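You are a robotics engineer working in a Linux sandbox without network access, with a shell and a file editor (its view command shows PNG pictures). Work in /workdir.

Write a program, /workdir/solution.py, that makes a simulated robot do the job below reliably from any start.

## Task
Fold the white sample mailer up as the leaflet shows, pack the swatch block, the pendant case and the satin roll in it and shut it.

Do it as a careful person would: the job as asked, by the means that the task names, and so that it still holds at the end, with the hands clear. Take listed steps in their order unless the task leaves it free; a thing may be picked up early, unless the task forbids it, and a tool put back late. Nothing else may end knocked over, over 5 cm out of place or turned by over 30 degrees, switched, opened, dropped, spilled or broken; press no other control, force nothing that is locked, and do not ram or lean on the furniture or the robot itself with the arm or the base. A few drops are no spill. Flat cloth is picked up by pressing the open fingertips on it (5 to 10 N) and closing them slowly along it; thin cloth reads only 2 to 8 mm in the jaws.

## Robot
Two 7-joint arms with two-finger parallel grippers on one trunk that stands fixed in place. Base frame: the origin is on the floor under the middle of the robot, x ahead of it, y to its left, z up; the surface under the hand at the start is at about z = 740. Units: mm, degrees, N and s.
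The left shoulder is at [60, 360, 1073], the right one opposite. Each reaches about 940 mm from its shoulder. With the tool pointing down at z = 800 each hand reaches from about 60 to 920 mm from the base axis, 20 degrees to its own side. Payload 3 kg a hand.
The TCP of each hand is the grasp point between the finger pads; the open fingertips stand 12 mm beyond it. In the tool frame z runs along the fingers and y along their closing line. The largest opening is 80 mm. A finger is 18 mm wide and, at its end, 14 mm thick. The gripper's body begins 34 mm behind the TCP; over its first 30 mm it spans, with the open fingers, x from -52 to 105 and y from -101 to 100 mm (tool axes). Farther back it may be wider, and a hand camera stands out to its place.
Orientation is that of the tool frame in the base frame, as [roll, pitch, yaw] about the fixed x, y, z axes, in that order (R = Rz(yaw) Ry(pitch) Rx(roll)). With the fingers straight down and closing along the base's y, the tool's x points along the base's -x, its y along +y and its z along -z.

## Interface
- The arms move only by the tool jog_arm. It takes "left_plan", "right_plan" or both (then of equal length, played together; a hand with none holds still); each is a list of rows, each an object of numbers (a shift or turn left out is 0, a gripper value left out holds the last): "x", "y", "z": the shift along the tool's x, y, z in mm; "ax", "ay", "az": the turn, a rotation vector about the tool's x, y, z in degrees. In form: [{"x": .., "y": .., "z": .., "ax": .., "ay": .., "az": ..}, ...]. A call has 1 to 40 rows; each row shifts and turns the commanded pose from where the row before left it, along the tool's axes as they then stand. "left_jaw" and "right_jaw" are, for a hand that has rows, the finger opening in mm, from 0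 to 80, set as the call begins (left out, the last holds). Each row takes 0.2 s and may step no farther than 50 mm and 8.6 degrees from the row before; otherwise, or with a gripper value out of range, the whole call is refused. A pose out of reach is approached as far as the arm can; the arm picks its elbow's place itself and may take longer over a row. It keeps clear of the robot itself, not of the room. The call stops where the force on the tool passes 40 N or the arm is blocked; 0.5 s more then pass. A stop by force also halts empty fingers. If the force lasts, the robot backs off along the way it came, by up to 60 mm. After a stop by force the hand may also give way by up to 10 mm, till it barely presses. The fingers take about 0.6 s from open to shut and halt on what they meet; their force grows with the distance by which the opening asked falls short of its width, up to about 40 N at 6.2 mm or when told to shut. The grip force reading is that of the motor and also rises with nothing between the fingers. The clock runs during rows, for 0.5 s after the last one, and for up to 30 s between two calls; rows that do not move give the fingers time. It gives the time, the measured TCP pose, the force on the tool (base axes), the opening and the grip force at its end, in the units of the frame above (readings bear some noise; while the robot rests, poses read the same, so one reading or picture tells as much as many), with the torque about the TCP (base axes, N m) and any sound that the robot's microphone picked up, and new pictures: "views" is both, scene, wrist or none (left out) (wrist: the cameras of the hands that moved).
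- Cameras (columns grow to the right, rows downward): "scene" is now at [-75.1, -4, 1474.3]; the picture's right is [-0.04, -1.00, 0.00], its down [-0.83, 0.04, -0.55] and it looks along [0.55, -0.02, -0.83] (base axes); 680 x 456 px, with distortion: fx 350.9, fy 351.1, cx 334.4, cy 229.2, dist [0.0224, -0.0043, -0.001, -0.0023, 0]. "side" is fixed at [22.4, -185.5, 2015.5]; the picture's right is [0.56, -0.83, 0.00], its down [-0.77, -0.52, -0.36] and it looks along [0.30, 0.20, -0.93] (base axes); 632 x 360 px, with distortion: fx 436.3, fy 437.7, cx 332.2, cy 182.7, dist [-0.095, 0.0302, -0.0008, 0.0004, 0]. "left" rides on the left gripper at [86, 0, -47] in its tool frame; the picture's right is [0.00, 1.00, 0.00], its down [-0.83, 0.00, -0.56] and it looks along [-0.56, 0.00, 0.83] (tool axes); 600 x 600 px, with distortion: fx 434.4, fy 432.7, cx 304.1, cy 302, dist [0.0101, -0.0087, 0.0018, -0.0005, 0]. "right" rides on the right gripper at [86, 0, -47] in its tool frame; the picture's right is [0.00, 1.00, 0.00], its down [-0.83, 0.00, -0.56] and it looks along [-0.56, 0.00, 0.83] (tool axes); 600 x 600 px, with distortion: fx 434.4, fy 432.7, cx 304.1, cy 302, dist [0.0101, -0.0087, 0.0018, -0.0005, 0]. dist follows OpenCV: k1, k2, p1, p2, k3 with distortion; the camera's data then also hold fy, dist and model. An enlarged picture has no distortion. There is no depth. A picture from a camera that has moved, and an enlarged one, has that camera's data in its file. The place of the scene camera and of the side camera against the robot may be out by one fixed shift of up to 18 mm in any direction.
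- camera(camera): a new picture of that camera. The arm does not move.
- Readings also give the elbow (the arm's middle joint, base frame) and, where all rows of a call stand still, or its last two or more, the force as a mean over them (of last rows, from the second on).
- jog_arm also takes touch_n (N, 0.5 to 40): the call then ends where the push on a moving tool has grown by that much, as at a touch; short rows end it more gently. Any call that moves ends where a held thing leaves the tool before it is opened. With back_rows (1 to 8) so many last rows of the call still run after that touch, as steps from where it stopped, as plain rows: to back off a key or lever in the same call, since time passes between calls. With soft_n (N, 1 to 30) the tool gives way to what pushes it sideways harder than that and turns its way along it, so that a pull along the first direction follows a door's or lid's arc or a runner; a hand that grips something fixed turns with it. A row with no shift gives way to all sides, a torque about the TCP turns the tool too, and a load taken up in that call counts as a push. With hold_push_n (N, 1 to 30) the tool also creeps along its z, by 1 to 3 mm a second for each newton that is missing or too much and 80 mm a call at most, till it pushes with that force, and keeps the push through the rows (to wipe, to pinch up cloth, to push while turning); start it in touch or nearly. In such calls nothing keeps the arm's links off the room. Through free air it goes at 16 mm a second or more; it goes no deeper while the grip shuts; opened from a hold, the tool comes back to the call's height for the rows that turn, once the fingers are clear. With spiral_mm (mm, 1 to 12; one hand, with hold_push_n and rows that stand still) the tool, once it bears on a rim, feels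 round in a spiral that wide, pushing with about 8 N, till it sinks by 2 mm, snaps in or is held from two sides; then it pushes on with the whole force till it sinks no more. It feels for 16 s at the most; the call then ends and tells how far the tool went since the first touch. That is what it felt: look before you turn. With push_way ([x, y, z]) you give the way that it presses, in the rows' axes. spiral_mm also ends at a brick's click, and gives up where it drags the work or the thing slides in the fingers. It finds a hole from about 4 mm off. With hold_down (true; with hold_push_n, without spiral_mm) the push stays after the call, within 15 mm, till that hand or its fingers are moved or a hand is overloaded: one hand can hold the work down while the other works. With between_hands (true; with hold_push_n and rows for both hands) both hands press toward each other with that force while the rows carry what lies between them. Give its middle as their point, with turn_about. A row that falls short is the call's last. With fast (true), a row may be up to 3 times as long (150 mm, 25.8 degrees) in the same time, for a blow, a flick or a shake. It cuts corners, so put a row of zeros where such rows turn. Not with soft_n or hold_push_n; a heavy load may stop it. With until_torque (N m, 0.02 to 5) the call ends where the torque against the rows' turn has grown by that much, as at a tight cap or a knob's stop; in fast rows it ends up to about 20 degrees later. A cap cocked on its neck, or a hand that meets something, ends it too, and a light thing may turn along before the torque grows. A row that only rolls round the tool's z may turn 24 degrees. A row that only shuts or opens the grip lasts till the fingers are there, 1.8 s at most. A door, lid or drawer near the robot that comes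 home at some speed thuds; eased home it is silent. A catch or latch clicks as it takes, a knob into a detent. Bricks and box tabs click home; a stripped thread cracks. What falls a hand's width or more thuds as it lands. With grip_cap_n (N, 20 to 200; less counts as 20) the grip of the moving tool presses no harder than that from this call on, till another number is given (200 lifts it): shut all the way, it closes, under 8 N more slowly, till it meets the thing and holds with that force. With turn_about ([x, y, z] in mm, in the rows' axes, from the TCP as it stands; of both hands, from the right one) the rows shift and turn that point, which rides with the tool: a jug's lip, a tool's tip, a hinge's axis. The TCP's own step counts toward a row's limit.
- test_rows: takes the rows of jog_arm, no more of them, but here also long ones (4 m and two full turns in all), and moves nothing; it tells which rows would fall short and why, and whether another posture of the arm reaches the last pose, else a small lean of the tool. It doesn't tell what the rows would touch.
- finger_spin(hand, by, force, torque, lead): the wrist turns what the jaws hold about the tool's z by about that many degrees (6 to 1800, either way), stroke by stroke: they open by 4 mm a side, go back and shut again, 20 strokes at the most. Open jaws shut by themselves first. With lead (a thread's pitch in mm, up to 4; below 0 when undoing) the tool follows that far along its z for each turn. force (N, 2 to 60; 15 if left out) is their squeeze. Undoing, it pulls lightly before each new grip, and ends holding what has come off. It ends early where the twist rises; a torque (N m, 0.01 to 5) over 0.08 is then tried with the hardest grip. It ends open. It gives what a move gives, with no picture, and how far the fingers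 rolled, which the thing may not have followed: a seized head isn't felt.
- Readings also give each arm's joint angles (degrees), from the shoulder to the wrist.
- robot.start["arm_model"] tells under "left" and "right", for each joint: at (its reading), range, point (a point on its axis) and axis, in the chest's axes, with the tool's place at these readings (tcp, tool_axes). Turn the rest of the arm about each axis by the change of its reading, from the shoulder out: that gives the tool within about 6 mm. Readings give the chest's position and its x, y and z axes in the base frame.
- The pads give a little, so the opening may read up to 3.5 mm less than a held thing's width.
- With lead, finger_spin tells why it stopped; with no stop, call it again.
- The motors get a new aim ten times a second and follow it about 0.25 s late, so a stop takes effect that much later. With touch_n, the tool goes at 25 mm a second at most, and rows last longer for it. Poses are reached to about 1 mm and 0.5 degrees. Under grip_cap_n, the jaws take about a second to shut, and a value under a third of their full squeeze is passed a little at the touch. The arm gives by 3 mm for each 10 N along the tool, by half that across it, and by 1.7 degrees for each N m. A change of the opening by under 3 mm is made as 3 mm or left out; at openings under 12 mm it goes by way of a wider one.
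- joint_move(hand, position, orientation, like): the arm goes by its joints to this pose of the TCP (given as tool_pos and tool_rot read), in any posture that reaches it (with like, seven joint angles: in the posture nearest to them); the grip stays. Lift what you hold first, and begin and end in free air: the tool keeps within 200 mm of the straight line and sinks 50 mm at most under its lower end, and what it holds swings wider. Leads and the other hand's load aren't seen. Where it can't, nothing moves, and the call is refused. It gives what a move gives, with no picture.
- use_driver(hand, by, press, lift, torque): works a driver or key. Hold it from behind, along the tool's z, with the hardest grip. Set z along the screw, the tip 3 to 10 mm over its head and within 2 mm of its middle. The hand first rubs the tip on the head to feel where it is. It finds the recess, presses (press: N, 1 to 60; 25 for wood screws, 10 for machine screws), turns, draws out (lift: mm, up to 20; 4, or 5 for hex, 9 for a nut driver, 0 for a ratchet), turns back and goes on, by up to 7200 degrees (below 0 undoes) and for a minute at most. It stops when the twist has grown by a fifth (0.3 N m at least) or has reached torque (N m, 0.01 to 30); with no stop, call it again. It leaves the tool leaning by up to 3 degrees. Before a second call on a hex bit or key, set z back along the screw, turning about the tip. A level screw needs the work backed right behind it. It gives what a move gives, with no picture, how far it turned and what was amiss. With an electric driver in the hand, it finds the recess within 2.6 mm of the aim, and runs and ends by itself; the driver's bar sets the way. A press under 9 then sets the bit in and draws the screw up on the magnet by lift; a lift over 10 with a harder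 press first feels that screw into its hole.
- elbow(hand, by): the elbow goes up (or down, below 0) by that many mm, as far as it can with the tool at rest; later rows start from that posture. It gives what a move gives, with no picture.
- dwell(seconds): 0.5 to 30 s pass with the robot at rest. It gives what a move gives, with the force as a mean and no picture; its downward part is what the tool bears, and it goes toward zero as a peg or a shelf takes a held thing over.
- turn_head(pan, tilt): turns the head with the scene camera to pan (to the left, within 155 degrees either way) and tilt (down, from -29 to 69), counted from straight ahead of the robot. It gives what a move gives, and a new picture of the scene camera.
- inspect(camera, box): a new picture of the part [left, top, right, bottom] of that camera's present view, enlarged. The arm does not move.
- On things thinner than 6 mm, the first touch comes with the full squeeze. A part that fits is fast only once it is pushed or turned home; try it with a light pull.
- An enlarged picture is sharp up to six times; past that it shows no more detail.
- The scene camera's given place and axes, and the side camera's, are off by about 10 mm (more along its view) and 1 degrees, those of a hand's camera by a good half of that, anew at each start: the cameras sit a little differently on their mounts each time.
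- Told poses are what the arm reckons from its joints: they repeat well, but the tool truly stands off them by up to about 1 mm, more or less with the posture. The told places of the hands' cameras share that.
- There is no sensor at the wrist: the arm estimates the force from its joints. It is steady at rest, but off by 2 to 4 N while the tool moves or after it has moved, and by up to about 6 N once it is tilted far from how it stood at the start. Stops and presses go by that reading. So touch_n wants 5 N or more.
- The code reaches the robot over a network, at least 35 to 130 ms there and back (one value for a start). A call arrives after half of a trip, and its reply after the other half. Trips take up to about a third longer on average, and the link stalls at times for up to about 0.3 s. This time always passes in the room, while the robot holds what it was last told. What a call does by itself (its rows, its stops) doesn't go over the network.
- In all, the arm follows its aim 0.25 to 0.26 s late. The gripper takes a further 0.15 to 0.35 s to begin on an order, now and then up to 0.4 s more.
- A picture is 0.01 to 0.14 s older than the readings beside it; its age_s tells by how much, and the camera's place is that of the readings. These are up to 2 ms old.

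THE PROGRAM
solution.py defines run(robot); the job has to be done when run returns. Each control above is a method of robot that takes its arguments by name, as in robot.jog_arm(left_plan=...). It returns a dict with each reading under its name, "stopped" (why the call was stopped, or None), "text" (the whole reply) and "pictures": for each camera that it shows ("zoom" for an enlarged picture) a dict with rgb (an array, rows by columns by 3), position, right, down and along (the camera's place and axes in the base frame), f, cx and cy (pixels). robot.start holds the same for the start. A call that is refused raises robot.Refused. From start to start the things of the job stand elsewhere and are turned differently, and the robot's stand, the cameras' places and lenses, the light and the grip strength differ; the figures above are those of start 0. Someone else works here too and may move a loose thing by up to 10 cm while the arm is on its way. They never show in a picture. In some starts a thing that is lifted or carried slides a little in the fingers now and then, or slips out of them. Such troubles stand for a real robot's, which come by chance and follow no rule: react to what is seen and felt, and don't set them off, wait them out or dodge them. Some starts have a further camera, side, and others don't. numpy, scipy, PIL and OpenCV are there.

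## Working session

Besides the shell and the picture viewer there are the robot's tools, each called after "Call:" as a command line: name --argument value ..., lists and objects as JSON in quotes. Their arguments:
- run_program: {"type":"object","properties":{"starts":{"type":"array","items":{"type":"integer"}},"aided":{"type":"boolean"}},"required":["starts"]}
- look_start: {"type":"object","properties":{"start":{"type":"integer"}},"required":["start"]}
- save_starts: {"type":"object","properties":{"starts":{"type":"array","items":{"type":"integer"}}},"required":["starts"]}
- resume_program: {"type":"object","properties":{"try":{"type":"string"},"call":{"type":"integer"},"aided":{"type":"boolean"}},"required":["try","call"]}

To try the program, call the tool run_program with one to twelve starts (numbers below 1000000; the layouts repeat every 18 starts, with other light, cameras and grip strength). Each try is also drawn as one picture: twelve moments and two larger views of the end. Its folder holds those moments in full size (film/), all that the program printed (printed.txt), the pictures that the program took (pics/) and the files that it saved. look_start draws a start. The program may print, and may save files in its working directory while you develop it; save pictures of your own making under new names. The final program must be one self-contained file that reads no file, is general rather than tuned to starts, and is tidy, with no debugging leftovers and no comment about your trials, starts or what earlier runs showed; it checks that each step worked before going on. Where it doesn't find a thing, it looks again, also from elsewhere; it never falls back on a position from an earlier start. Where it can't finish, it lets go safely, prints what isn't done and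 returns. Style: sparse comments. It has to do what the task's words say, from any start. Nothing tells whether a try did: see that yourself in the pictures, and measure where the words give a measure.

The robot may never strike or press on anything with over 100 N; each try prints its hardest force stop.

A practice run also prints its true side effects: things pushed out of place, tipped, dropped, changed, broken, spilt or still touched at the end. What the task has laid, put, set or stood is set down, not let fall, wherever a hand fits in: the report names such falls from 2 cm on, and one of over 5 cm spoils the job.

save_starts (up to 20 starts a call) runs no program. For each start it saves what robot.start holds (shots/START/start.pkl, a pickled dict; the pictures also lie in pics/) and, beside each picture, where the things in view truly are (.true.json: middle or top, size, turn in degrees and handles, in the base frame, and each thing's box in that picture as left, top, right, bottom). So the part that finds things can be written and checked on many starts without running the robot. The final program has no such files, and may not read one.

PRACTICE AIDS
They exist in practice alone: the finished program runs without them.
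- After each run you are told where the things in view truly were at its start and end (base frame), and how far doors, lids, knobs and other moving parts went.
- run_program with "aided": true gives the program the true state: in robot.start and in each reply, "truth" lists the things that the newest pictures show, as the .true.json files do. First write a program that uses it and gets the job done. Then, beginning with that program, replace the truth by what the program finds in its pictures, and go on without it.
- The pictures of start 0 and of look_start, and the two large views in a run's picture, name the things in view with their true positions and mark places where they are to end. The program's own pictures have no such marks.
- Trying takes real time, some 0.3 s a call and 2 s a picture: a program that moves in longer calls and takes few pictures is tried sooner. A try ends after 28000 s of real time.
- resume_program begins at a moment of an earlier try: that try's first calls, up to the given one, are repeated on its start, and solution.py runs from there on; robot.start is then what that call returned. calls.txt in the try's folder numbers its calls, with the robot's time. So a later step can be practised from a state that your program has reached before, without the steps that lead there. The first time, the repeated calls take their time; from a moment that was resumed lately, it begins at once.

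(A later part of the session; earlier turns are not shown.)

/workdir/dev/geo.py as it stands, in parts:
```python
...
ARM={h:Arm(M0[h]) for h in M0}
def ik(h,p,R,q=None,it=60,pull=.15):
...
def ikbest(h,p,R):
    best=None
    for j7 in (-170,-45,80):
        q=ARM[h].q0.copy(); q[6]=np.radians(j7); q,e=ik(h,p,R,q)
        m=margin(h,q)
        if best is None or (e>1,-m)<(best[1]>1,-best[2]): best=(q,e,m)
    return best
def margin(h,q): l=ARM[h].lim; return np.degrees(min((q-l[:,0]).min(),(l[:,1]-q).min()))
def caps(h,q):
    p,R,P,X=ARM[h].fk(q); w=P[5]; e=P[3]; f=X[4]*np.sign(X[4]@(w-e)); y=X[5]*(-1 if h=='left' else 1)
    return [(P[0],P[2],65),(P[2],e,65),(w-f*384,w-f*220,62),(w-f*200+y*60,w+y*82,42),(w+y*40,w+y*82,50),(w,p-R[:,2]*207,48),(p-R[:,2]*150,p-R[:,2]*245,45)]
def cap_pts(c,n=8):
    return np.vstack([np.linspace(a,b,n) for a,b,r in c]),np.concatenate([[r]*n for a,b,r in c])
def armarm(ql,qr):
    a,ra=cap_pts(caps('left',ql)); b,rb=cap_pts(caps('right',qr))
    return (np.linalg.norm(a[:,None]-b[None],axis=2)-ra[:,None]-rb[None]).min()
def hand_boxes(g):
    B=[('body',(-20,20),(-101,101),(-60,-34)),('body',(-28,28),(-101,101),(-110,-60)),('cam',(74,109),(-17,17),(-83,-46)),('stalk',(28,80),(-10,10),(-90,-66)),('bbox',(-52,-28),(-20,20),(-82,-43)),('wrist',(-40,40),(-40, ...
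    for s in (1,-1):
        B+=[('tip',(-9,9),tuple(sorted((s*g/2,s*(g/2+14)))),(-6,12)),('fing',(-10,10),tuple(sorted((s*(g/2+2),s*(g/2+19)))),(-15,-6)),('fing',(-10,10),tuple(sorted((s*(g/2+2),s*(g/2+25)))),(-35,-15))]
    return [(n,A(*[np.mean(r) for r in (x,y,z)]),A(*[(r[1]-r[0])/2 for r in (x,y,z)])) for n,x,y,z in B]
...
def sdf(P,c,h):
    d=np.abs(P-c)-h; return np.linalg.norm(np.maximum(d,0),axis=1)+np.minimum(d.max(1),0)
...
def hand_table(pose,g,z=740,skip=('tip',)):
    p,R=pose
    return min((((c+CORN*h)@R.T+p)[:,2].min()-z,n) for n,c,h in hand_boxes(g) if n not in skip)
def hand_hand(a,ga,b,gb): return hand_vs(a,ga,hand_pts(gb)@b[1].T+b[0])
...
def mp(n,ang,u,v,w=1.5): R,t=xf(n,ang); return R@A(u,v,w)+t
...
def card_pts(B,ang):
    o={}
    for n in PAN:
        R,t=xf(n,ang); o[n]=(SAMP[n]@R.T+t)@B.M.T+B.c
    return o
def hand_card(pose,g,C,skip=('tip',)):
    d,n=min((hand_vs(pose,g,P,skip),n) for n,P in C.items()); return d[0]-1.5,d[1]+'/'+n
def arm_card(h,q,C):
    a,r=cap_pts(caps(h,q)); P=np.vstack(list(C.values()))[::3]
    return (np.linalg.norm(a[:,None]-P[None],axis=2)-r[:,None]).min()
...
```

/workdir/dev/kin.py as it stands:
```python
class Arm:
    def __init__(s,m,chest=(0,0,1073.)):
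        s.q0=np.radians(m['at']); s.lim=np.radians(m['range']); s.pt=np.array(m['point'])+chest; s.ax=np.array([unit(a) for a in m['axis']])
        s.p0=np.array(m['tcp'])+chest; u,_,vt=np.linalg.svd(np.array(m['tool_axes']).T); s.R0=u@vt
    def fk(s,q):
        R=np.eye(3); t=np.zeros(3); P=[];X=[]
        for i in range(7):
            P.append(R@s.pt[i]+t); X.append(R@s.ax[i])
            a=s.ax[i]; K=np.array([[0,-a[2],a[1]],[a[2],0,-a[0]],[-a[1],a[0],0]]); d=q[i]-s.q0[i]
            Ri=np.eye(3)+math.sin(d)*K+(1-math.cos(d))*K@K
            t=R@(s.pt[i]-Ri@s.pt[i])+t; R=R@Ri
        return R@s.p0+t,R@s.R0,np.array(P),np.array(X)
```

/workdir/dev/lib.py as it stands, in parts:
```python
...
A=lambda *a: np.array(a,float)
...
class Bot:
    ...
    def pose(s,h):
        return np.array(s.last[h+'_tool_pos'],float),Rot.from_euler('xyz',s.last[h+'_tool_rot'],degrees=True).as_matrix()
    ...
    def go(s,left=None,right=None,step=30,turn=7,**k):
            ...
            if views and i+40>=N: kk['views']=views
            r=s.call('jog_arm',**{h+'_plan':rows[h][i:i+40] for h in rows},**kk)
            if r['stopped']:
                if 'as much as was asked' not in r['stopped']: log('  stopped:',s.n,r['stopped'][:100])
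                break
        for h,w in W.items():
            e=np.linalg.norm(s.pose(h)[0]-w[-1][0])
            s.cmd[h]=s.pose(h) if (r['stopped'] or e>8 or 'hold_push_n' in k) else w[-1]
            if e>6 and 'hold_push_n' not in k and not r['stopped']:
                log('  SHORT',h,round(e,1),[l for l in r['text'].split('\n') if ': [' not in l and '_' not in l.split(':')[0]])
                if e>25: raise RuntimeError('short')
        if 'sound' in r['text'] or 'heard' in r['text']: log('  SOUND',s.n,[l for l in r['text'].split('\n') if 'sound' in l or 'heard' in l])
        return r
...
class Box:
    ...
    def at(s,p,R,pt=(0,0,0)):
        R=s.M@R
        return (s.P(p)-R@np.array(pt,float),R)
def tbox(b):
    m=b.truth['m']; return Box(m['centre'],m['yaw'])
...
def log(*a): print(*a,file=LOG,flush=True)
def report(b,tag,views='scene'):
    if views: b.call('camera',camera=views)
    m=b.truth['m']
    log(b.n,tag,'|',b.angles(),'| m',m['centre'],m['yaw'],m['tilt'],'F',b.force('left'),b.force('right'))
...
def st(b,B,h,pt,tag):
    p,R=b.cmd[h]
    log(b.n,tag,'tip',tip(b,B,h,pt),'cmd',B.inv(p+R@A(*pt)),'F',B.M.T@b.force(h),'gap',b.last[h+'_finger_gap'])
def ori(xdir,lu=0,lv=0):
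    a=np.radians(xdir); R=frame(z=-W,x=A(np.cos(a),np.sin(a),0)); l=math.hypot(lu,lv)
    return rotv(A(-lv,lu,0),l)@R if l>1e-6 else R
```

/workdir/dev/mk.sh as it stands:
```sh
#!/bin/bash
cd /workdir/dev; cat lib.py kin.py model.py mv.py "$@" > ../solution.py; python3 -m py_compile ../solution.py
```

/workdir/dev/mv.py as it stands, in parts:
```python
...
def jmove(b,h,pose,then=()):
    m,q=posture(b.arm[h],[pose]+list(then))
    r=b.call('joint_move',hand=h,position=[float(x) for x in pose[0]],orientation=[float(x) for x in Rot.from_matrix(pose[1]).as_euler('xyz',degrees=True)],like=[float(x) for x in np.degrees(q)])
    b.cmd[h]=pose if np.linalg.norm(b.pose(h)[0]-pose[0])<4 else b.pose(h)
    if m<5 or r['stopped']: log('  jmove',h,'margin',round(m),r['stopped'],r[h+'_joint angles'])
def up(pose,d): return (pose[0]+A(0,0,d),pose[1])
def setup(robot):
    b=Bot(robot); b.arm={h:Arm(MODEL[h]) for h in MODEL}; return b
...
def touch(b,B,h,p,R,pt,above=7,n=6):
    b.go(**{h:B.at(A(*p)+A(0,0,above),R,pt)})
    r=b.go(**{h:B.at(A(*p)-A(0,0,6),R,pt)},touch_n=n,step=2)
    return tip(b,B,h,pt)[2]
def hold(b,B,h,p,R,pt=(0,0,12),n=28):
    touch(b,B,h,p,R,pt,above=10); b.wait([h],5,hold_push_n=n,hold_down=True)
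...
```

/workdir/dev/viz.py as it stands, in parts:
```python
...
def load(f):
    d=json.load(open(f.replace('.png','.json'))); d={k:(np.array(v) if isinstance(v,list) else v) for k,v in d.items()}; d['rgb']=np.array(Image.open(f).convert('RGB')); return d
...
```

```bash
cd /workdir; for d in $(ls -d runs/* | tail -2); do cat $d/log.txt; echo; done
```

```text
8 v fast tip [0.5 0.3 3. ] cmd [0.5 0.3 3. ] F [-0.4 -3.4 10.2] gap 80.0
  stopped: 9 stopped in row 2 (left hand): the force on the tool passed its limit at 40 N (the readings are from 
9 moved tip [0.1 1.9 3.2] cmd [0.1 1.9 3.2] F [-0.1 -1.6  2.5] gap 80.0
stopped in row 2 (left hand): the force on the tool passed its limit at 40 N (the readings are from after the stop); the commanded pose is now the measured one
   box moved [-0.2  1.   0. ] 0.0
16 v slow tip [0.2 0.1 2.9] cmd [0.2 0.1 2.9] F [ 0.5 -2.   6.7] gap 80.0
  stopped: 17 stopped in row 8 (left hand): the force on the tool passed its limit at 40 N (the readings are from 
17 moved tip [0.  5.7 3.4] cmd [0.  5.7 3.4] F [ 1.7 -1.3  0.6] gap 80.0
stopped in row 8 (left hand): the force on the tool passed its limit at 40 N (the readings are from after the stop); the commanded pose is now the measured one
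   box moved [-0.4  2.   0. ] 0.0
24 u slow tip [ 0.3 -0.1  3.2] cmd [ 0.3 -0.1  3.2] F [-1.7 -3.   6.9] gap 80.0
25 moved tip [-21.   -0.5   3. ] cmd [-21.   -0.5   3. ] F [ 1.5 -3.7  8.2] gap 80.0
   box moved [-7.3  0.6  0. ] -1.0
32 u slow 20 tip [0.4 0.8 3. ] cmd [0.4 0.8 3. ] F [-0.1 -6.7 21.2] gap 80.0
  stopped: 33 stopped in row 8 (left hand): the force on the tool passed its limit at 40 N (the readings are from 
33 moved tip [-2.4  1.2  3. ] cmd [-2.4  1.2  3. ] F [ 1.4 -3.1  6.3] gap 80.0
stopped in row 8 (left hand): the force on the tool passed its limit at 40 N (the readings are from after the stop); the commanded pose is now the measured one
   box moved [-2.2  0.6  0. ] 0.0
40 u 20 tip [-0.5 -0.1  3.2] cmd [-0.5 -0.1  3.2] F [-2.1 -5.8 19.1] gap 80.0
  stopped: 41 stopped in row 4 (left hand): the force on the tool passed its limit at 40 N (the readings are from 
41 moved tip [-13.5   0.2   3.1] cmd [-13.5   0.2   3.1] F [ 0.4 -1.3  0.3] gap 79.8
stopped in row 4 (left hand): the force on the tool passed its limit at 40 N (the readings are from after the stop); the commanded pose is now the measured one
   box moved [-6.3  0.7  0. ] 0.0
48 v slow 20 tip [0.2 0.4 3. ] cmd [0.2 0.4 3. ] F [-2.3 -6.1 18.7] gap 80.0
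  stopped: 49 stopped in row 14 (left hand): the force on the tool passed its limit at 40 N (the readings are from
49 moved tip [ 1.  -5.8  4.4] cmd [ 1.  -5.8  4.4] F [0.5 0.4 1.9] gap 80.0
stopped in row 14 (left hand): the force on the tool passed its limit at 40 N (the readings are from after the stop); the commanded pose is now the measured one
   box moved [ 0.3 -6.1  0. ] 0.0
56 lean fwd tip [-0.1 -0.3  5.1] cmd [-0.1 -0.3  5.1] F [-1.9 -2.3 15.6] gap 80.0
  stopped: 57 stopped in row 5 (left hand): the force on the tool passed its limit at 40 N (the readings are from 
57 moved tip [0.4 5.6 5.6] cmd [0.4 5.6 5.6] F [-0.1 -2.   2.3] gap 80.0
stopped in row 5 (left hand): the force on the tool passed its limit at 40 N (the readings are from after the stop); the commanded pose is now the measured one
   box moved [0.1 4.1 0. ] 0.0
64 lean back tip [ 0.4 -0.1  5.3] cmd [ 0.4 -0.1  5.3] F [-2.1 -3.6 15.2] gap 80.0
65 moved tip [ -0.1 -16.6   5.3] cmd [ -0.1 -16.6   5.3] F [ 0.1  5.  10.9] gap 80.0
   box moved [  0.5 -12.2   0. ] 0.0
  SHORT left 6.5 ['time: 67.7', 'stops so far: 6, the hardest at 40 N']
  SHORT left 6.5 ['time: 68.6', 'stops so far: 6, the hardest at 40 N']
  SHORT left 6.2 ['time: 69.3', 'stops so far: 6, the hardest at 40 N']
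72 lean side tip [-0.6 -4.4  5.1] cmd [-0.6 -4.4  5.1] F [-2.3 -3.  17. ] gap 80.0
  stopped: 73 stopped in row 3 (left hand): the force on the tool passed its limit at 40 N (the readings are from 
73 moved tip [ 1.8 -4.   5.5] cmd [ 1.8 -4.   5.5] F [-0.7  0.6 -0.3] gap 80.0
stopped in row 3 (left hand): the force on the tool passed its limit at 40 N (the readings are from after the stop); the commanded pose is now the measured one
   box moved [2.  0.4 0. ] 0.0

8 v fast tip [-0.2 -0.   3. ] cmd [-0.2 -0.   3. ] F [-1.5 -1.6 10.1] gap 79.8
  stopped: 9 stopped in row 3 (left hand): the force on the tool passed its limit at 40 N (the readings are from 
9 moved tip [0.4 4.7 3.1] cmd [0.4 4.7 3.1] F [-0.8 -0.4  2.5] gap 80.0
stopped in row 3 (left hand): the force on the tool passed its limit at 40 N (the readings are from after the stop); the commanded pose is now the measured one
   box moved [0.2 1.  0. ] 0.0
16 v slow tip [0.3 0.6 3.1] cmd [0.3 0.6 3.1] F [-1.5 -1.1  7.3] gap 79.8
  stopped: 17 stopped in row 13 (left hand): the force on the tool passed its limit at 40 N (the readings are from
17 moved tip [ 0.2 11.   3.1] cmd [ 0.2 11.   3.1] F [-0.7 -1.  -0.4] gap 80.0
stopped in row 13 (left hand): the force on the tool passed its limit at 40 N (the readings are from after the stop); the commanded pose is now the measured one
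   box moved [1.  4.9 0. ] 0.0
24 u slow tip [0.3 0.1 3.1] cmd [0.3 0.1 3.1] F [-0.3 -0.7  7.2] gap 79.8
25 moved tip [-20.   -0.1   3.2] cmd [-20.   -0.1   3.2] F [ 3.2 -1.1  7.4] gap 80.0
   box moved [-7.1  0.4  0. ] -1.0
32 u slow 20 tip [-0.4  0.4  3. ] cmd [-0.4  0.4  3. ] F [-5.2 -4.6 22. ] gap 80.0
  stopped: 33 stopped in row 7 (left hand): the force on the tool passed its limit at 40 N (the readings are from 
33 moved tip [-2.5  0.7  3.2] cmd [-2.5  0.7  3.2] F [-1.1 -0.3  1.6] gap 80.0
stopped in row 7 (left hand): the force on the tool passed its limit at 40 N (the readings are from after the stop); the commanded pose is now the measured one
   box moved [-1.8  1.3  0. ] 0.0
40 u 20 tip [-0.1  0.2  3. ] cmd [-0.1  0.2  3. ] F [-5.5 -4.  18.6] gap 79.8
  stopped: 41 stopped in row 3 (left hand): the force on the tool passed its limit at 40 N (the readings are from 
41 moved tip [-2.   0.1  3.3] cmd [-2.   0.1  3.3] F [-0.7 -2.8  6.1] gap 80.0
stopped in row 3 (left hand): the force on the tool passed its limit at 40 N (the readings are from after the stop); the commanded pose is now the measured one
   box moved [-2.   0.3  0. ] 0.0
48 v slow 20 tip [-0.1  0.8  2.9] cmd [-0.1  0.8  2.9] F [-5.3 -6.9 22.6] gap 79.8
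  stopped: 49 stopped in row 8 (left hand): the force on the tool passed its limit at 40 N (the readings are from 
49 moved tip [ 1.3 -1.4  3.9] cmd [ 1.3 -1.4  3.9] F [-1.1 -0.1  1.8] gap 80.0
stopped in row 8 (left hand): the force on the tool passed its limit at 40 N (the readings are from after the stop); the commanded pose is now the measured one
   box moved [ 0.5 -3.1  0. ] 0.0
56 lean fwd tip [-0.5 -0.1  5. ] cmd [-0.5 -0.1  5. ] F [-2.  -2.1 15.7] gap 80.0
  stopped: 57 stopped in row 4 (left hand): the force on the tool passed its limit at 40 N (the readings are from 
57 moved tip [0.6 2.3 5.3] cmd [0.6 2.3 5.3] F [-0.7 -1.   3.5] gap 80.0
stopped in row 4 (left hand): the force on the tool passed its limit at 40 N (the readings are from after the stop); the commanded pose is now the measured one
   box moved [0.3 2.  0. ] 0.0
64 lean back tip [-0.3  0.1  5.2] cmd [-0.3  0.1  5.2] F [ 0.1 -1.8 14.3] gap 80.0
65 moved tip [ -0.2 -18.4   5.2] cmd [ -0.2 -18.4   5.2] F [-0.7  4.7 12. ] gap 80.0
   box moved [  1.  -11.4   0. ] 0.0
72 lean side tip [-0.1 -2.4  4.9] cmd [-0.1 -2.4  4.9] F [-0.8 -0.3 18. ] gap 80.0
  stopped: 73 stopped in row 2 (left hand): the force on the tool passed its limit at 40 N (the readings are from 
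73 moved tip [ 0.1 -2.6  5.2] cmd [ 0.1 -2.6  5.2] F [1.7 0.3 0. ] gap 80.0
stopped in row 2 (left hand): the force on the tool passed its limit at 40 N (the readings are from after the stop); the commanded pose is now the measured one
   box moved [0. 0. 0.] 0.0
```

```bash
cd /workdir; cat >> dev/geo.py <<'EOF'
LAY=[(375,82,-62),(381,93,-75),(439,222,-123),(355,95,-101),(510,163,-108),(424,171,-112),(379,141,-79),(420,278,-95),(387,131,-116),(466,50,-101),(397,76,-79),(411,187,-75),(392,53,-113),(392,124,-78),(397,158,-80),(325,29,-87),(457,211,-110),(546,253,-38)]
def seq(B,steps,verbose=False):
    # steps: list of (ang,{hand:(p,R,pt,gap)}); returns worst margins
    res=dict(lim=1e9,aa=1e9,hh=1e9,card=1e9,tab=1e9,arm=1e9); Q={}
    for h in ('left','right'):
        P=[B.at(*s[1][h][:3]) for s in steps if h in s[1]]
        if not P: continue
        best=None
        for j7 in (-170,-45,80):
            q=np.radians([20,10,0,125,0,50,j7]); qs=[]; m=1e9
            for p in P:
                q,e=ik(h,*p,q,it=40); qs.append(q); m=min(m,margin(h,q)-e)
            if best is None or m>best[0]: best=(m,qs)
        Q[h]=iter(best[1]); res['lim']=min(res['lim'],best[0]); res['lim'+h[0]]=best[0]
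    for ang,H in steps:
        C=card_pts(B,ang); q={h:next(Q[h]) for h in H}; o=''
        for h,x in H.items():
            P=B.at(*x[:3]); t=hand_table(P,x[3]); c=hand_card(P,x[3],C); ac=arm_card(h,q[h],C)
            res['tab']=min(res['tab'],t[0]); res['card']=min(res['card'],c[0]); res['arm']=min(res['arm'],ac)
            o+=f' {h[0]} {np.degrees(q[h]).round().astype(int)} tab {t[0]:.0f} {t[1]} card {c[0]:.0f} {c[1]} arm {ac:.0f}|'
        if len(H)==2:
            hh=hand_hand(B.at(*H['left'][:3]),H['left'][3],B.at(*H['right'][:3]),H['right'][3]); aa=armarm(q['left'],q['right'])
            res['hh']=min(res['hh'],hh[0]); res['aa']=min(res['aa'],aa); o+=f' hh {hh[0]:.0f} {hh[1]} aa {aa:.0f}'
        if verbose: print('   ',{k:round(v) for k,v in ang.items()},o)
    return ' '.join(f'{k} {v:.0f}' for k,v in res.items() if v<1e8)
EOF
cat > dev/t2.py <<'EOF'
exec(open('/workdir/dev/geo.py').read())
def steps(s):
    lifter,holder=('right','left') if s>0 else ('left','right'); S=[]
    for a,lv in ((0,0),(50,-8),(90,-16),(130,-20)):
        e=mp('F',{'F':a},40*s,-123.5+(8 if a>80 else 0),0)
        S.append(({'F':a},{holder:((-20*s,40,3),ori(90,0,18),(0,0,12),80),lifter:(e,ori(90-90*s,0,lv),(0,-14*s,12),0)}))
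    return S
seq(Box((375,82),-62),steps(1),True)
for x,y,yaw in LAY:
    print((x,y,yaw),'R:',seq(Box((x,y),yaw),steps(1)),'   L:',seq(Box((x,y),yaw),steps(-1)))
EOF
time python3 dev/t2.py
```

```text
    {'F': 0}  l [  25   24    7  142   30   26 -148] tab 17 fing card 14 fing/base arm 111| r [ 39  24  12 150 -36   8 -33] tab 18 fing card 15 fing/F arm 116| hh 46 bbox aa 43
    {'F': 50}  l [  27   24    6  142   31   26 -149] tab 17 fing card 14 fing/base arm 111| r [ 46  17   4 152 -47   5 -22] tab 54 fing card 16 fing/F arm 117| hh 45 bbox aa 53
    {'F': 90}  l [  27   24    5  142   31   26 -149] tab 17 fing card 14 fing/base arm 111| r [ 51  20  -4 144 -80   4   8] tab 54 fing card 9 fing/F arm 111| hh 30 bbox aa 45
    {'F': 130}  l [  28   24    5  142   32   26 -150] tab 17 fing card 14 fing/base arm 111| r [ 46  24  -1 137 -97   6  23] tab 40 body card 14 fing/F arm 116| hh 20 bbox aa 34
(375, 82, -62) R: lim 22 aa 34 hh 20 card 9 tab 17 arm 111 liml 32 limr 22    L: lim 14 aa -3 hh 20 card 9 tab 17 arm 111 liml 14 limr 50
(381, 93, -75) R: lim 26 aa 33 hh 20 card 9 tab 17 arm 111 liml 35 limr 26    L: lim 11 aa 3 hh 20 card 9 tab 17 arm 111 liml 11 limr 56
(439, 222, -123) R: lim 34 aa 29 hh 20 card 9 tab 17 arm 111 liml 34 limr 51    L: lim 1 aa 69 hh 20 card 9 tab 17 arm 111 liml 1 limr 49
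(355, 95, -101) R: lim 33 aa 22 hh 20 card 9 tab 17 arm 111 liml 36 limr 33    L: lim -26 aa 39 hh 20 card 9 tab 17 arm 111 liml -26 limr 55
(510, 163, -108) R: lim 41 aa 38 hh 20 card 9 tab 17 arm 111 liml 41 limr 58    L: lim 12 aa 47 hh 20 card 9 tab 17 arm 111 liml 12 limr 43
(424, 171, -112) R: lim 41 aa 30 hh 20 card 9 tab 17 arm 111 liml 41 limr 57    L: lim -37 aa 51 hh 20 card 9 tab 17 arm 110 liml -37 limr 53
(379, 141, -79) R: lim 32 aa 34 hh 20 card 9 tab 17 arm 111 liml 32 limr 34    L: lim 1 aa 34 hh 20 card 9 tab 17 arm 111 liml 1 limr 53
(420, 278, -95) R: lim 35 aa 39 hh 20 card 9 tab 17 arm 111 liml 35 limr 54    L: lim -182 aa -5 hh 20 card 9 tab 17 arm 104 liml -182 limr 33
(387, 131, -116) R: lim 40 aa 21 hh 20 card 9 tab 17 arm 111 liml 40 limr 48    L: lim -84 aa 33 hh 20 card 9 tab 17 arm 111 liml -84 limr 60
(466, 50, -101) R: lim 34 aa 31 hh 20 card 9 tab 17 arm 111 liml 50 limr 34    L: lim 18 aa 34 hh 20 card 9 tab 17 arm 111 liml 18 limr 57
(397, 76, -79) R: lim 25 aa 32 hh 20 card 9 tab 17 arm 111 liml 40 limr 25    L: lim 13 aa 10 hh 20 card 9 tab 17 arm 111 liml 13 limr 57
(411, 187, -75) R: lim 33 aa 34 hh 20 card 9 tab 17 arm 111 liml 33 limr 43    L: lim 1 aa 13 hh 20 card 9 tab 17 arm 111 liml 1 limr 44
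(392, 53, -113) R: lim 33 aa 17 hh 20 card 9 tab 17 arm 111 liml 47 limr 33    L: lim 11 aa 35 hh 20 card 9 tab 17 arm 111 liml 11 limr 51
(392, 124, -78) R: lim 32 aa 34 hh 20 card 9 tab 17 arm 111 liml 35 limr 32    L: lim 6 aa 2 hh 20 card 9 tab 17 arm 111 liml 6 limr 54
(397, 158, -80) R: lim 34 aa 34 hh 20 card 9 tab 17 arm 111 liml 34 limr 38    L: lim 1 aa 35 hh 20 card 9 tab 17 arm 111 liml 1 limr 50
(325, 29, -87) R: lim 17 aa 16 hh 20 card 9 tab 17 arm 111 liml 36 limr 17    L: lim 12 aa 7 hh 20 card 9 tab 17 arm 111 liml 12 limr 45
(457, 211, -110) R: lim 38 aa 38 hh 20 card 9 tab 17 arm 111 liml 38 limr 55    L: lim 2 aa 54 hh 20 card 9 tab 17 arm 111 liml 2 limr 45
(546, 253, -38) R: lim 46 aa 36 hh 20 card 9 tab 17 arm 111 liml 47 limr 46    L: lim -76 aa -73 hh 20 card 9 tab 17 arm 87 liml 23 limr -76
real	0m8.945s
user	0m8.891s
sys	0m0.176s
```

```bash
cd /workdir; cat >> dev/mv.py <<'EOF'
def sync(b,h): b.cmd[h]=b.pose(h)
def lift(b,h,d):
    b.go(**{h:up(b.cmd[h],d)},step=45); sync(b,h)
def ang(b,n): return b.truth['m '+n]['now']
EOF
sed -i "s/if e>6 and 'hold_push_n'/if e>8 and 'hold_push_n'/" dev/lib.py
cat > dev/s_front.py <<'EOF'
def front(b,B):
    RL=ori(90,0,18); pt=(0,0,12); u=40; q=(0,-14,12)
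    hp=(-20,40,3)
    jmove(b,'left',B.at(A(*hp)+A(0,0,200),RL,pt),[B.at(hp,RL,pt)])
    hold(b,B,'left',hp,RL)
    R=ori(0,0,1)
    jmove(b,'right',B.at((u+40,-140,170),R,q),[B.at((u,-130,0),R,q),B.at((u,-30,10),R,q)])
    b.go(right=B.at((u,-130,60),R,q),right_jaw=0)
    h=touch(b,B,'right',(u,-117,3),R,q)-3; log('table',h)
    b.go(right=[B.at((u,-117,h+7),R,q),B.at((u,-129,h+7),R,q),B.at((u,-129,h+.4),R,q)]); st(b,B,'right',q,'down')
    h+=.4
    b.go(right=B.at((u,-119,h),R,q),step=2); st(b,B,'right',q,'push')
    def arc(a,r,lv=0): return B.at((u,-71.5-r*np.cos(np.radians(a)),h+r*np.sin(np.radians(a))),ori(0,0,lv),q)
    b.go(right=[arc(a,47.5,1) for a in np.arange(0,21,2.5)]); st(b,B,'right',q,'lift'); report(b,20)
    b.go(right=[arc(a,47.5,1-(a-20)*.3) for a in np.arange(20,51,2.5)]); st(b,B,'right',q,'lift'); report(b,50)
    if ang(b,'front wall')<25: return False
    b.go(right=[arc(a,47.5-(a-50)*.1,-8-(a-50)*.1) for a in np.arange(50,91,4)]); st(b,B,'right',q,'lift'); report(b,90)
    b.go(right=[arc(a,43.5,-12) for a in np.arange(90,131,4)]); st(b,B,'right',q,'lift'); report(b,130)
    lift(b,'left',30); b.go(left=B.at((-100,150,200),RL,pt)); report(b,'free')
    b.go(right=[arc(a,43.5,-12+(a-130)*.3) for a in np.arange(130,167,4)]); st(b,B,'right',q,'lift'); report(b,166)
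    b.go(right=up(b.cmd['right'],-12),touch_n=15,step=2); st(b,B,'right',q,'press'); report(b,'pressed')
    b.go(right=[arc(a,43.5,-10) for a in np.arange(166,70,-6)]+[arc(70,80,-10)]); report(b,'rel')
    return True
EOF
cat > dev/e11.py <<'EOF'
def run(robot):
    b=setup(robot); B=tbox(b)
    front(b,B)
EOF
dev/mk.sh s_front.py e11.py
```

```text
(no output)
```

Call:
run_program --starts '[3]' --aided true

```text
start 3: the program crashed; ended at 15 s after 6 calls; force stops 0; side effects: sample mailer is still touched; picture: runs/021_start3/film.png
truly, at the start (base frame, mm): white sample mailer middle [355.0, 95.0, 741.0], turned -101.0 degrees; swatch block middle [497.0, -161.0, 758.0], turned 12.0 degrees; white sample mailer inside top [359.0, 94.0, 743.0], turned -101.0 degrees; pendant case middle [510.0, -245.0, 758.0], turned 5.0 degrees; satin roll middle [522.0, -329.0, 758.0], turned 9.0 degrees; white sample mailer back wall middle [452.0, 76.0, 741.0], turned to -0.0 degrees (shut 90.0, open 0.0); mailing box lid middle [797.0, -336.0, 900.0], turned to 25.8 degrees (shut 0.0, open 125.0); white sample mailer lid middle [546.0, 58.0, 741.0], turned to 0.0 degrees (shut 90.0, open 0.0); white sample mailer left lid wing middle [572.0, 172.0, 741.0], turned to 0.0 degrees (shut 90.0, open 0.0); white sample mailer left back ear middle [477.0, 211.0, 741.0], turned to 0.0 degrees (shut 90.0, open 0.0); white sample mailer right lid wing middle [527.0, -57.0, 741.0], turned to 0.0 degrees (shut 90.0, open 0.0); white sample mailer right back ear middle [424.0, -58.0, 741.0], turned to 0.0 degrees (shut 90.0, open 0.0); white sample mailer tuck flap middle [637.0, 40.0, 741.0], turned to 0.0 degrees (shut 90.0, open 0.0); white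 sample mailer left outer wall middle [381.0, 228.0, 741.0], turned to 0.0 degrees (shut 90.0, open 0.0); white sample mailer right outer wall middle [329.0, -37.0, 741.0], turned to 0.0 degrees (shut 90.0, open 0.0); white sample mailer left wall top middle [387.0, 257.0, 741.0], turned to 0.0 degrees (shut 90.0, open 0.0)
truly, at the end (base frame, mm): white sample mailer middle [355.0, 95.0, 741.0], turned -101.0 degrees; swatch block middle [497.0, -161.0, 758.0], turned 12.0 degrees; white sample mailer inside top [359.0, 94.0, 743.0], turned -101.0 degrees; pendant case middle [510.0, -245.0, 758.0], turned 5.0 degrees; satin roll middle [522.0, -329.0, 758.0], turned 9.0 degrees; white sample mailer back wall middle [452.0, 76.0, 741.0], turned to 0.0 degrees (shut 90.0, open 0.0); white sample mailer left outer wall middle [381.0, 228.0, 741.0], turned to 0.0 degrees (shut 90.0, open 0.0); white sample mailer left back ear middle [477.0, 211.0, 741.0], turned to 0.0 degrees (shut 90.0, open 0.0); white sample mailer front wall middle [259.0, 114.0, 742.0], turned to -0.0 degrees (shut 90.0, open 0.0); white sample mailer left wall top middle [387.0, 257.0, 742.0], turned to -0.0 degrees (shut 90.0, open 0.0); white sample mailer lid middle [546.0, 58.0, 742.0], turned to -0.0 degrees (shut 90.0, open 0.0); white sample mailer right outer wall middle [329.0, -37.0, 742.0], turned to 0.0 degrees (shut 90.0, open 0.0); white sample mailer right back ear middle [424.0, -58.0, 741.0], turned to 0.0 degrees (shut 90.0, open 0.0); white sample mailer right front ear middle [234.0, -20.0, 742.0], turned to -0.0 degrees (shut 90.0, open 0.0); white sample mailer left inner wall middle [393.0, 286.0, 742.0], turned to -0.0 degrees (shut 90.0, open 0.0); white sample mailer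 left lid wing middle [572.0, 171.0, 742.0], turned to 0.0 degrees (shut 90.0, open 0.0)
truly, parts that move: white sample mailer back wall turns from 90 (shut) to 0 (open) degrees: -0 at the start, -0 to -0 on the way, 0 at the end; mailing box lid turns from 0 (shut) to 125 (open) degrees: 25.8 at the start, 25.8 to 25.8 on the way, 25.8 at the end; white sample mailer lid turns from 90 (shut) to 0 (open) degrees: 0 at the start, 0 to 0 on the way, -0 at the end; white sample mailer left lid wing turns from 90 (shut) to 0 (open) degrees: 0 at the start, 0 to 0 on the way, 0 at the end; white sample mailer left back ear turns from 90 (shut) to 0 (open) degrees: 0 at the start, 0 to 0 on the way, 0 at the end; white sample mailer right lid wing turns from 90 (shut) to 0 (open) degrees: 0 at the start, 0 to 0 on the way, 0 at the end; white sample mailer right back ear turns from 90 (shut) to 0 (open) degrees: 0 at the start, 0 to 0 on the way, 0 at the end; white sample mailer tuck flap turns from 90 (shut) to 0 (open) degrees: 0 at the start, 0 to 0 on the way, 0 at the end
Traceback (most recent call last):
  File "solution.py", line 197, in run
    front(b,B)
    ~~~~~^^^^^
  File "solution.py", line 179, in front
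    b.go(right=B.at((u,-130,60),R,q),right_jaw=0)
    ~~~~^^^^^^^^^^^^^^^^^^^^^^^^^^^^^^^^^^^^^^^^^
  File "solution.py", line 62, in go
    if e>25: raise RuntimeError('short')
             ^^^^^^^^^^^^^^^^^^^^^^^^^^^
RuntimeError: short
```

```bash
cd /workdir; d=$(ls -d runs/* | tail -1); cat $d/log.txt
```

```text
  SHORT right 76.8 ['time: 14.8', 'right hand out of reach, approached as far as the arm can: row 2 (row 2: the arm would meet the other arm; short by 18.0 mm and 0.0 degrees)']
```

```bash
cd /workdir; cat > dev/t3.py <<'EOF'
exec(open('/workdir/dev/geo.py').read())
rng=np.random.default_rng(1); T=[]
B=Box((0,0),-90)
while len(T)<60:
    c=A(rng.uniform(350,520),rng.uniform(50,260),1000)
    RL=B.M@ori(rng.uniform(0,360),rng.uniform(-20,5),rng.uniform(-20,20)); RR=B.M@ori(rng.uniform(0,360),rng.uniform(-5,20),rng.uniform(-20,20))
    a=np.radians(rng.uniform(0,180)); d=A(np.cos(a),-np.sin(a),0); dz=A(0,0,rng.uniform(-60,60))
    L=(c,RL); r0=(c+d*330+dz+A(0,-80,0),RR)
    ds=[s for s in range(330,40,-10) if hand_hand(L,80,(c+d*s+dz,RR),80)[0]>12]
    s=330
    while s-10 in ds: s-=10
    r1=(c+d*s+dz,RR)
    if r0[0][0]<200 or r0[0][0]>680: continue
    ql,el,ml=ikbest('left',*L); qr,er,mr=ikbest('right',*r1); q0,e0=ik('right',*r0,qr)
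    if max(el,er,e0)>1 or min(ml,mr,margin('right',q0))<12 or armarm(ql,qr)>25 or armarm(ql,q0)<70: continue
    T.append([L[0].tolist(),L[1].tolist(),r0[0].tolist(),r1[0].tolist(),RR.tolist()])
open('/workdir/dev/e13.py','w').write('T='+repr(T)+'''
def run(robot):
    b=setup(robot); data=[]
    for pl,Rl,p0,p1,Rr in T:
        pl,Rl,p0,p1,Rr=map(np.array,(pl,Rl,p0,p1,Rr))
        try:
            jmove(b,'right',(A(400,-330,1120),Rr)); jmove(b,'left',(pl,Rl)); jmove(b,'right',(p0,Rr),[(p1,Rr)])
            try: b.go(right=(p1,Rr),step=15)
            except RuntimeError: pass
            r=b.last; data.append(dict(l=r['left_joint angles'],r=r['right_joint angles'],msg=[l for l in r['text'].split('\\n') if 'reach' in l],stop=r['stopped'],short=float(np.linalg.norm(b.pose('right')[0]-p1))))
            sync(b,'right'); b.go(right=(p0,Rr),step=45)
        except (robot.Refused,RuntimeError) as e: log('refused',str(e)[:150]); sync(b,'right')
    json.dump(data,open('data.json','w'))
''')
EOF
time python3 dev/t3.py; dev/mk.sh e13.py
```

```text
real	1m15.481s
user	1m15.608s
sys	0m0.036s
```

Call:
run_program --starts '[4]'

```text
start 4: the program ran to its end; ended at 898 s after 300 calls; force stops 0; side effects: none; picture: runs/022_start4/film.png
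truly, at the start (base frame, mm): white sample mailer middle [510.0, 163.0, 741.0], turned -108.0 degrees; swatch block middle [496.0, -192.0, 758.0], turned 135.0 degrees; white sample mailer inside top [514.0, 162.0, 743.0], turned -108.0 degrees; pendant case middle [559.0, -135.0, 758.0], turned 128.0 degrees; satin roll middle [622.0, -78.0, 758.0], turned 132.0 degrees; sample board middle [559.0, -135.0, 744.0], turned 132.0 degrees; white sample mailer left outer wall middle [551.0, 292.0, 741.0], turned to 0.0 degrees (shut 90.0, open 0.0); white sample mailer left wall top middle [560.0, 321.0, 741.0], turned to 0.0 degrees (shut 90.0, open 0.0); white sample mailer left inner wall middle [569.0, 349.0, 741.0], turned to 0.0 degrees (shut 90.0, open 0.0); white sample mailer left front ear middle [459.0, 323.0, 741.0], turned to -0.0 degrees (shut 90.0, open 0.0); white sample mailer left back ear middle [644.0, 265.0, 741.0], turned to 0.0 degrees (shut 90.0, open 0.0); white sample mailer right lid wing middle [663.0, -7.0, 741.0], turned to 0.0 degrees (shut 90.0, open 0.0); white sample mailer front wall middle [417.0, 193.0, 741.0], turned to 0.0 degrees (shut 90.0, open 0.0); white sample mailer right back ear middle [561.0, 4.0, 741.0], turned to 0.0 degrees (shut 90.0, open 0.0); white sample mailer back wall middle [604.0, 134.0, 741.0], turned to -0.0 degrees (shut 90.0, open 0.0); mailing box lid middle [945.0, -183.0, 900.0], turned to 25.8 degrees (shut 0.0, open 125.0)
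truly, at the end (base frame, mm): white sample mailer middle [510.0, 163.0, 741.0], turned -108.0 degrees; swatch block middle [496.0, -192.0, 758.0], turned 135.0 degrees; white sample mailer inside top [514.0, 162.0, 743.0], turned -108.0 degrees; pendant case middle [559.0, -135.0, 758.0], turned 128.0 degrees; satin roll middle [622.0, -78.0, 758.0], turned 132.0 degrees; sample board middle [559.0, -135.0, 744.0], turned 132.0 degrees; white sample mailer back wall middle [604.0, 134.0, 741.0], turned to -0.0 degrees (shut 90.0, open 0.0); white sample mailer right outer wall middle [469.0, 35.0, 741.0], turned to 0.0 degrees (shut 90.0, open 0.0); white sample mailer front wall middle [417.0, 193.0, 741.0], turned to 0.0 degrees (shut 90.0, open 0.0); white sample mailer right back ear middle [561.0, 4.0, 741.0], turned to 0.0 degrees (shut 90.0, open 0.0); white sample mailer right wall top middle [460.0, 6.0, 741.0], turned to 0.0 degrees (shut 90.0, open 0.0); white sample mailer right front ear middle [377.0, 62.0, 741.0], turned to -0.0 degrees (shut 90.0, open 0.0); white sample mailer right inner wall middle [452.0, -22.0, 741.0], turned to 0.0 degrees (shut 90.0, open 0.0); white sample mailer left outer wall middle [551.0, 292.0, 741.0], turned to 0.0 degrees (shut 90.0, open 0.0); white sample mailer lid middle [696.0, 105.0, 741.0], turned to 0.0 degrees (shut 90.0, open 0.0); white sample mailer left back ear middle [644.0, 265.0, 741.0], turned to 0.0 degrees (shut 90.0, open 0.0)
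truly, parts that move: white sample mailer left outer wall turns from 90 (shut) to 0 (open) degrees: 0 at the start, 0 to 0 on the way, 0 at the end; white sample mailer left wall top turns from 90 (shut) to 0 (open) degrees: 0 at the start, 0 to 0 on the way, 0 at the end; white sample mailer left inner wall turns from 90 (shut) to 0 (open) degrees: 0 at the start, 0 to 0 on the way, 0 at the end; white sample mailer left front ear turns from 90 (shut) to 0 (open) degrees: -0 at the start, -0 to -0 on the way, -0 at the end; white sample mailer left back ear turns from 90 (shut) to 0 (open) degrees: 0 at the start, 0 to 0 on the way, 0 at the end; white sample mailer right lid wing turns from 90 (shut) to 0 (open) degrees: 0 at the start, 0 to 0 on the way, 0 at the end; white sample mailer front wall turns from 90 (shut) to 0 (open) degrees: 0 at the start, 0 to 0 on the way, 0 at the end; white sample mailer right back ear turns from 90 (shut) to 0 (open) degrees: 0 at the start, 0 to 0 on the way, 0 at the end
```

```bash
cd /workdir; d=$(ls -d runs/* | tail -1); grep -v SHORT $d/log.txt | cut -c1-200 | head -20; cat > dev/t4.py <<EOF
exec(open('/workdir/dev/geo.py').read())
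D=json.load(open('/workdir/$d/data.json'))
for d in D:
    ql,qr=np.radians(d['l']),np.radians(d['r'])
    cl,cr=caps('left',ql),caps('right',qr)
    m=min((armarm_(a,b),i,j) for i,a in enumerate(cl) for j,b in enumerate(cr))
    print(round(m[0]),m[1:],round(d['short']),'arm' if 'other arm' in str(d['msg']) else str(d['msg'])[60:140],d['stop'] and d['stop'][:70])
EOF
cat >> dev/geo.py <<'EOF'
def armarm_(a,b):
    return np.linalg.norm(np.linspace(a[0],a[1],12)[:,None]-np.linspace(b[0],b[1],12)[None],axis=2).min()-a[2]-b[2]
EOF
python3 dev/t4.py
```

```text
2 (3, 5) 20 arm None
1 (4, 5) 1  None
25 (5, 4) 1  None
23 (5, 4) 2  None
19 (4, 4) 1  None
2 (4, 6) 5 arm None
22 (4, 6) 1  None
19 (4, 4) 1  None
14 (5, 4) 1  None
4 (5, 4) 1  None
3 (4, 6) 3 arm None
35 (5, 4) 0  None
9 (4, 6) 2  None
2 (4, 4) 1  None
23 (5, 4) 1  None
17 (4, 4) 1  None
5 (4, 4) 1  None
-3 (4, 5) 1  None
11 (6, 4) 2  None
15 (4, 6) 1  None
13 (6, 4) 1  None
10 (6, 4) 1  None
28 (4, 4) 2  None
8 (4, 4) 1  None
7 (4, 4) 1  None
-1 (4, 6) 1  None
25 (4, 4) 1  None
21 (4, 4) 1  None
5 (4, 4) 1  None
25 (6, 4) 1  None
17 (4, 4) 1  None
28 (4, 4) 1  None
38 (6, 6) 1  None
5 (6, 6) 1  None
24 (4, 4) 1  None
24 (6, 4) 1  None
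31 (4, 4) 1  None
4 (4, 6) 11 arm None
1 (4, 4) 1  None
19 (4, 4) 1  None
0 (4, 5) 12 arm None
29 (4, 4) 1  None
9 (6, 4) 1  None
1 (4, 5) 24 arm None
3 (4, 4) 1  None
1 (4, 6) 32 arm None
23 (4, 4) 2  None
2 (4, 4) 1  None
21 (5, 4) 1  None
23 (5, 4) 1  None
7 (3, 4) 16 arm None
23 (4, 4) 1  None
20 (4, 4) 1  None
8 (4, 3) 1  None
29 (4, 4) 1  None
25 (4, 4) 1  None
1 (4, 4) 1  None
16 (5, 4) 0  None
17 (4, 5) 1  None
8 (4, 4) 1  None
```

```bash
cd /workdir; cat >> dev/geo.py <<'EOF'
_aa=armarm
def hand_arm(h,q,ho,qo):
    p,R,_,_=ARM[h].fk(q); a,r=cap_pts(caps(ho,qo)); Q=(a-p)@R
    return min((sdf(Q,c,hh)-r).min() for n,c,hh in hand_boxes(80) if n!='wrist')
def armarm(ql,qr): return min(_aa(ql,qr),hand_arm('left',ql,'right',qr),hand_arm('right',qr,'left',ql))
EOF
cat > dev/t2.py <<'EOF'
exec(open('/workdir/dev/geo.py').read())
S=[]
for e in ((80,-140,170),(70,-137,140),(60,-135,110),(40,-130,60),(40,-117,3)):
    S.append(({},{'left':((-20,40,3),ori(90,0,18),(0,0,12),80),'right':(e,ori(0),(0,-14,12),0)}))
print(seq(Box((355,95),-101),S,True))
EOF
python3 dev/t2.py; cat runs/021_start3/calls.txt
```

```text
    {}  l [  23   26   11  138    4   33 -161] tab 17 fing card 14 fing/base arm 111| r [ 61  -6  12 151   2  35  -8] tab 188 fing card 185 fing/F arm 287| hh 121 wrist aa 11
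    {}  l [  22   26   12  138    3   33 -160] tab 17 fing card 14 fing/base arm 111| r [ 69   0   4 150   0  30  -7] tab 158 fing card 155 fing/F arm 257| hh 106 wrist aa 5
    {}  l [  21   26   12  138    2   33 -160] tab 17 fing card 14 fing/base arm 111| r [ 71   6   1 148   0  26  -7] tab 128 fing card 125 fing/F arm 227| hh 92 bbox aa 2
    {}  l [  21   26   12  138    2   33 -160] tab 17 fing card 14 fing/base arm 111| r [ 71  17   1 143  -1  20  -7] tab 78 fing card 75 fing/F arm 177| hh 62 bbox aa 28
    {}  l [  21   26   12  138    2   33 -160] tab 17 fing card 14 fing/base arm 111| r [ 69  27   1 141  -1  13  -8] tab 21 fing card 18 fing/F arm 119| hh 40 bbox aa 38
lim 23 aa 2 hh 40 card 14 tab 17 arm 111 liml 36 limr 23
1 5.4 s joint_move
2 7.4 s jog_arm
3 9.0 s jog_arm
4 10.6 s jog_arm
5 13.3 s joint_move
6 14.8 s jog_arm
```

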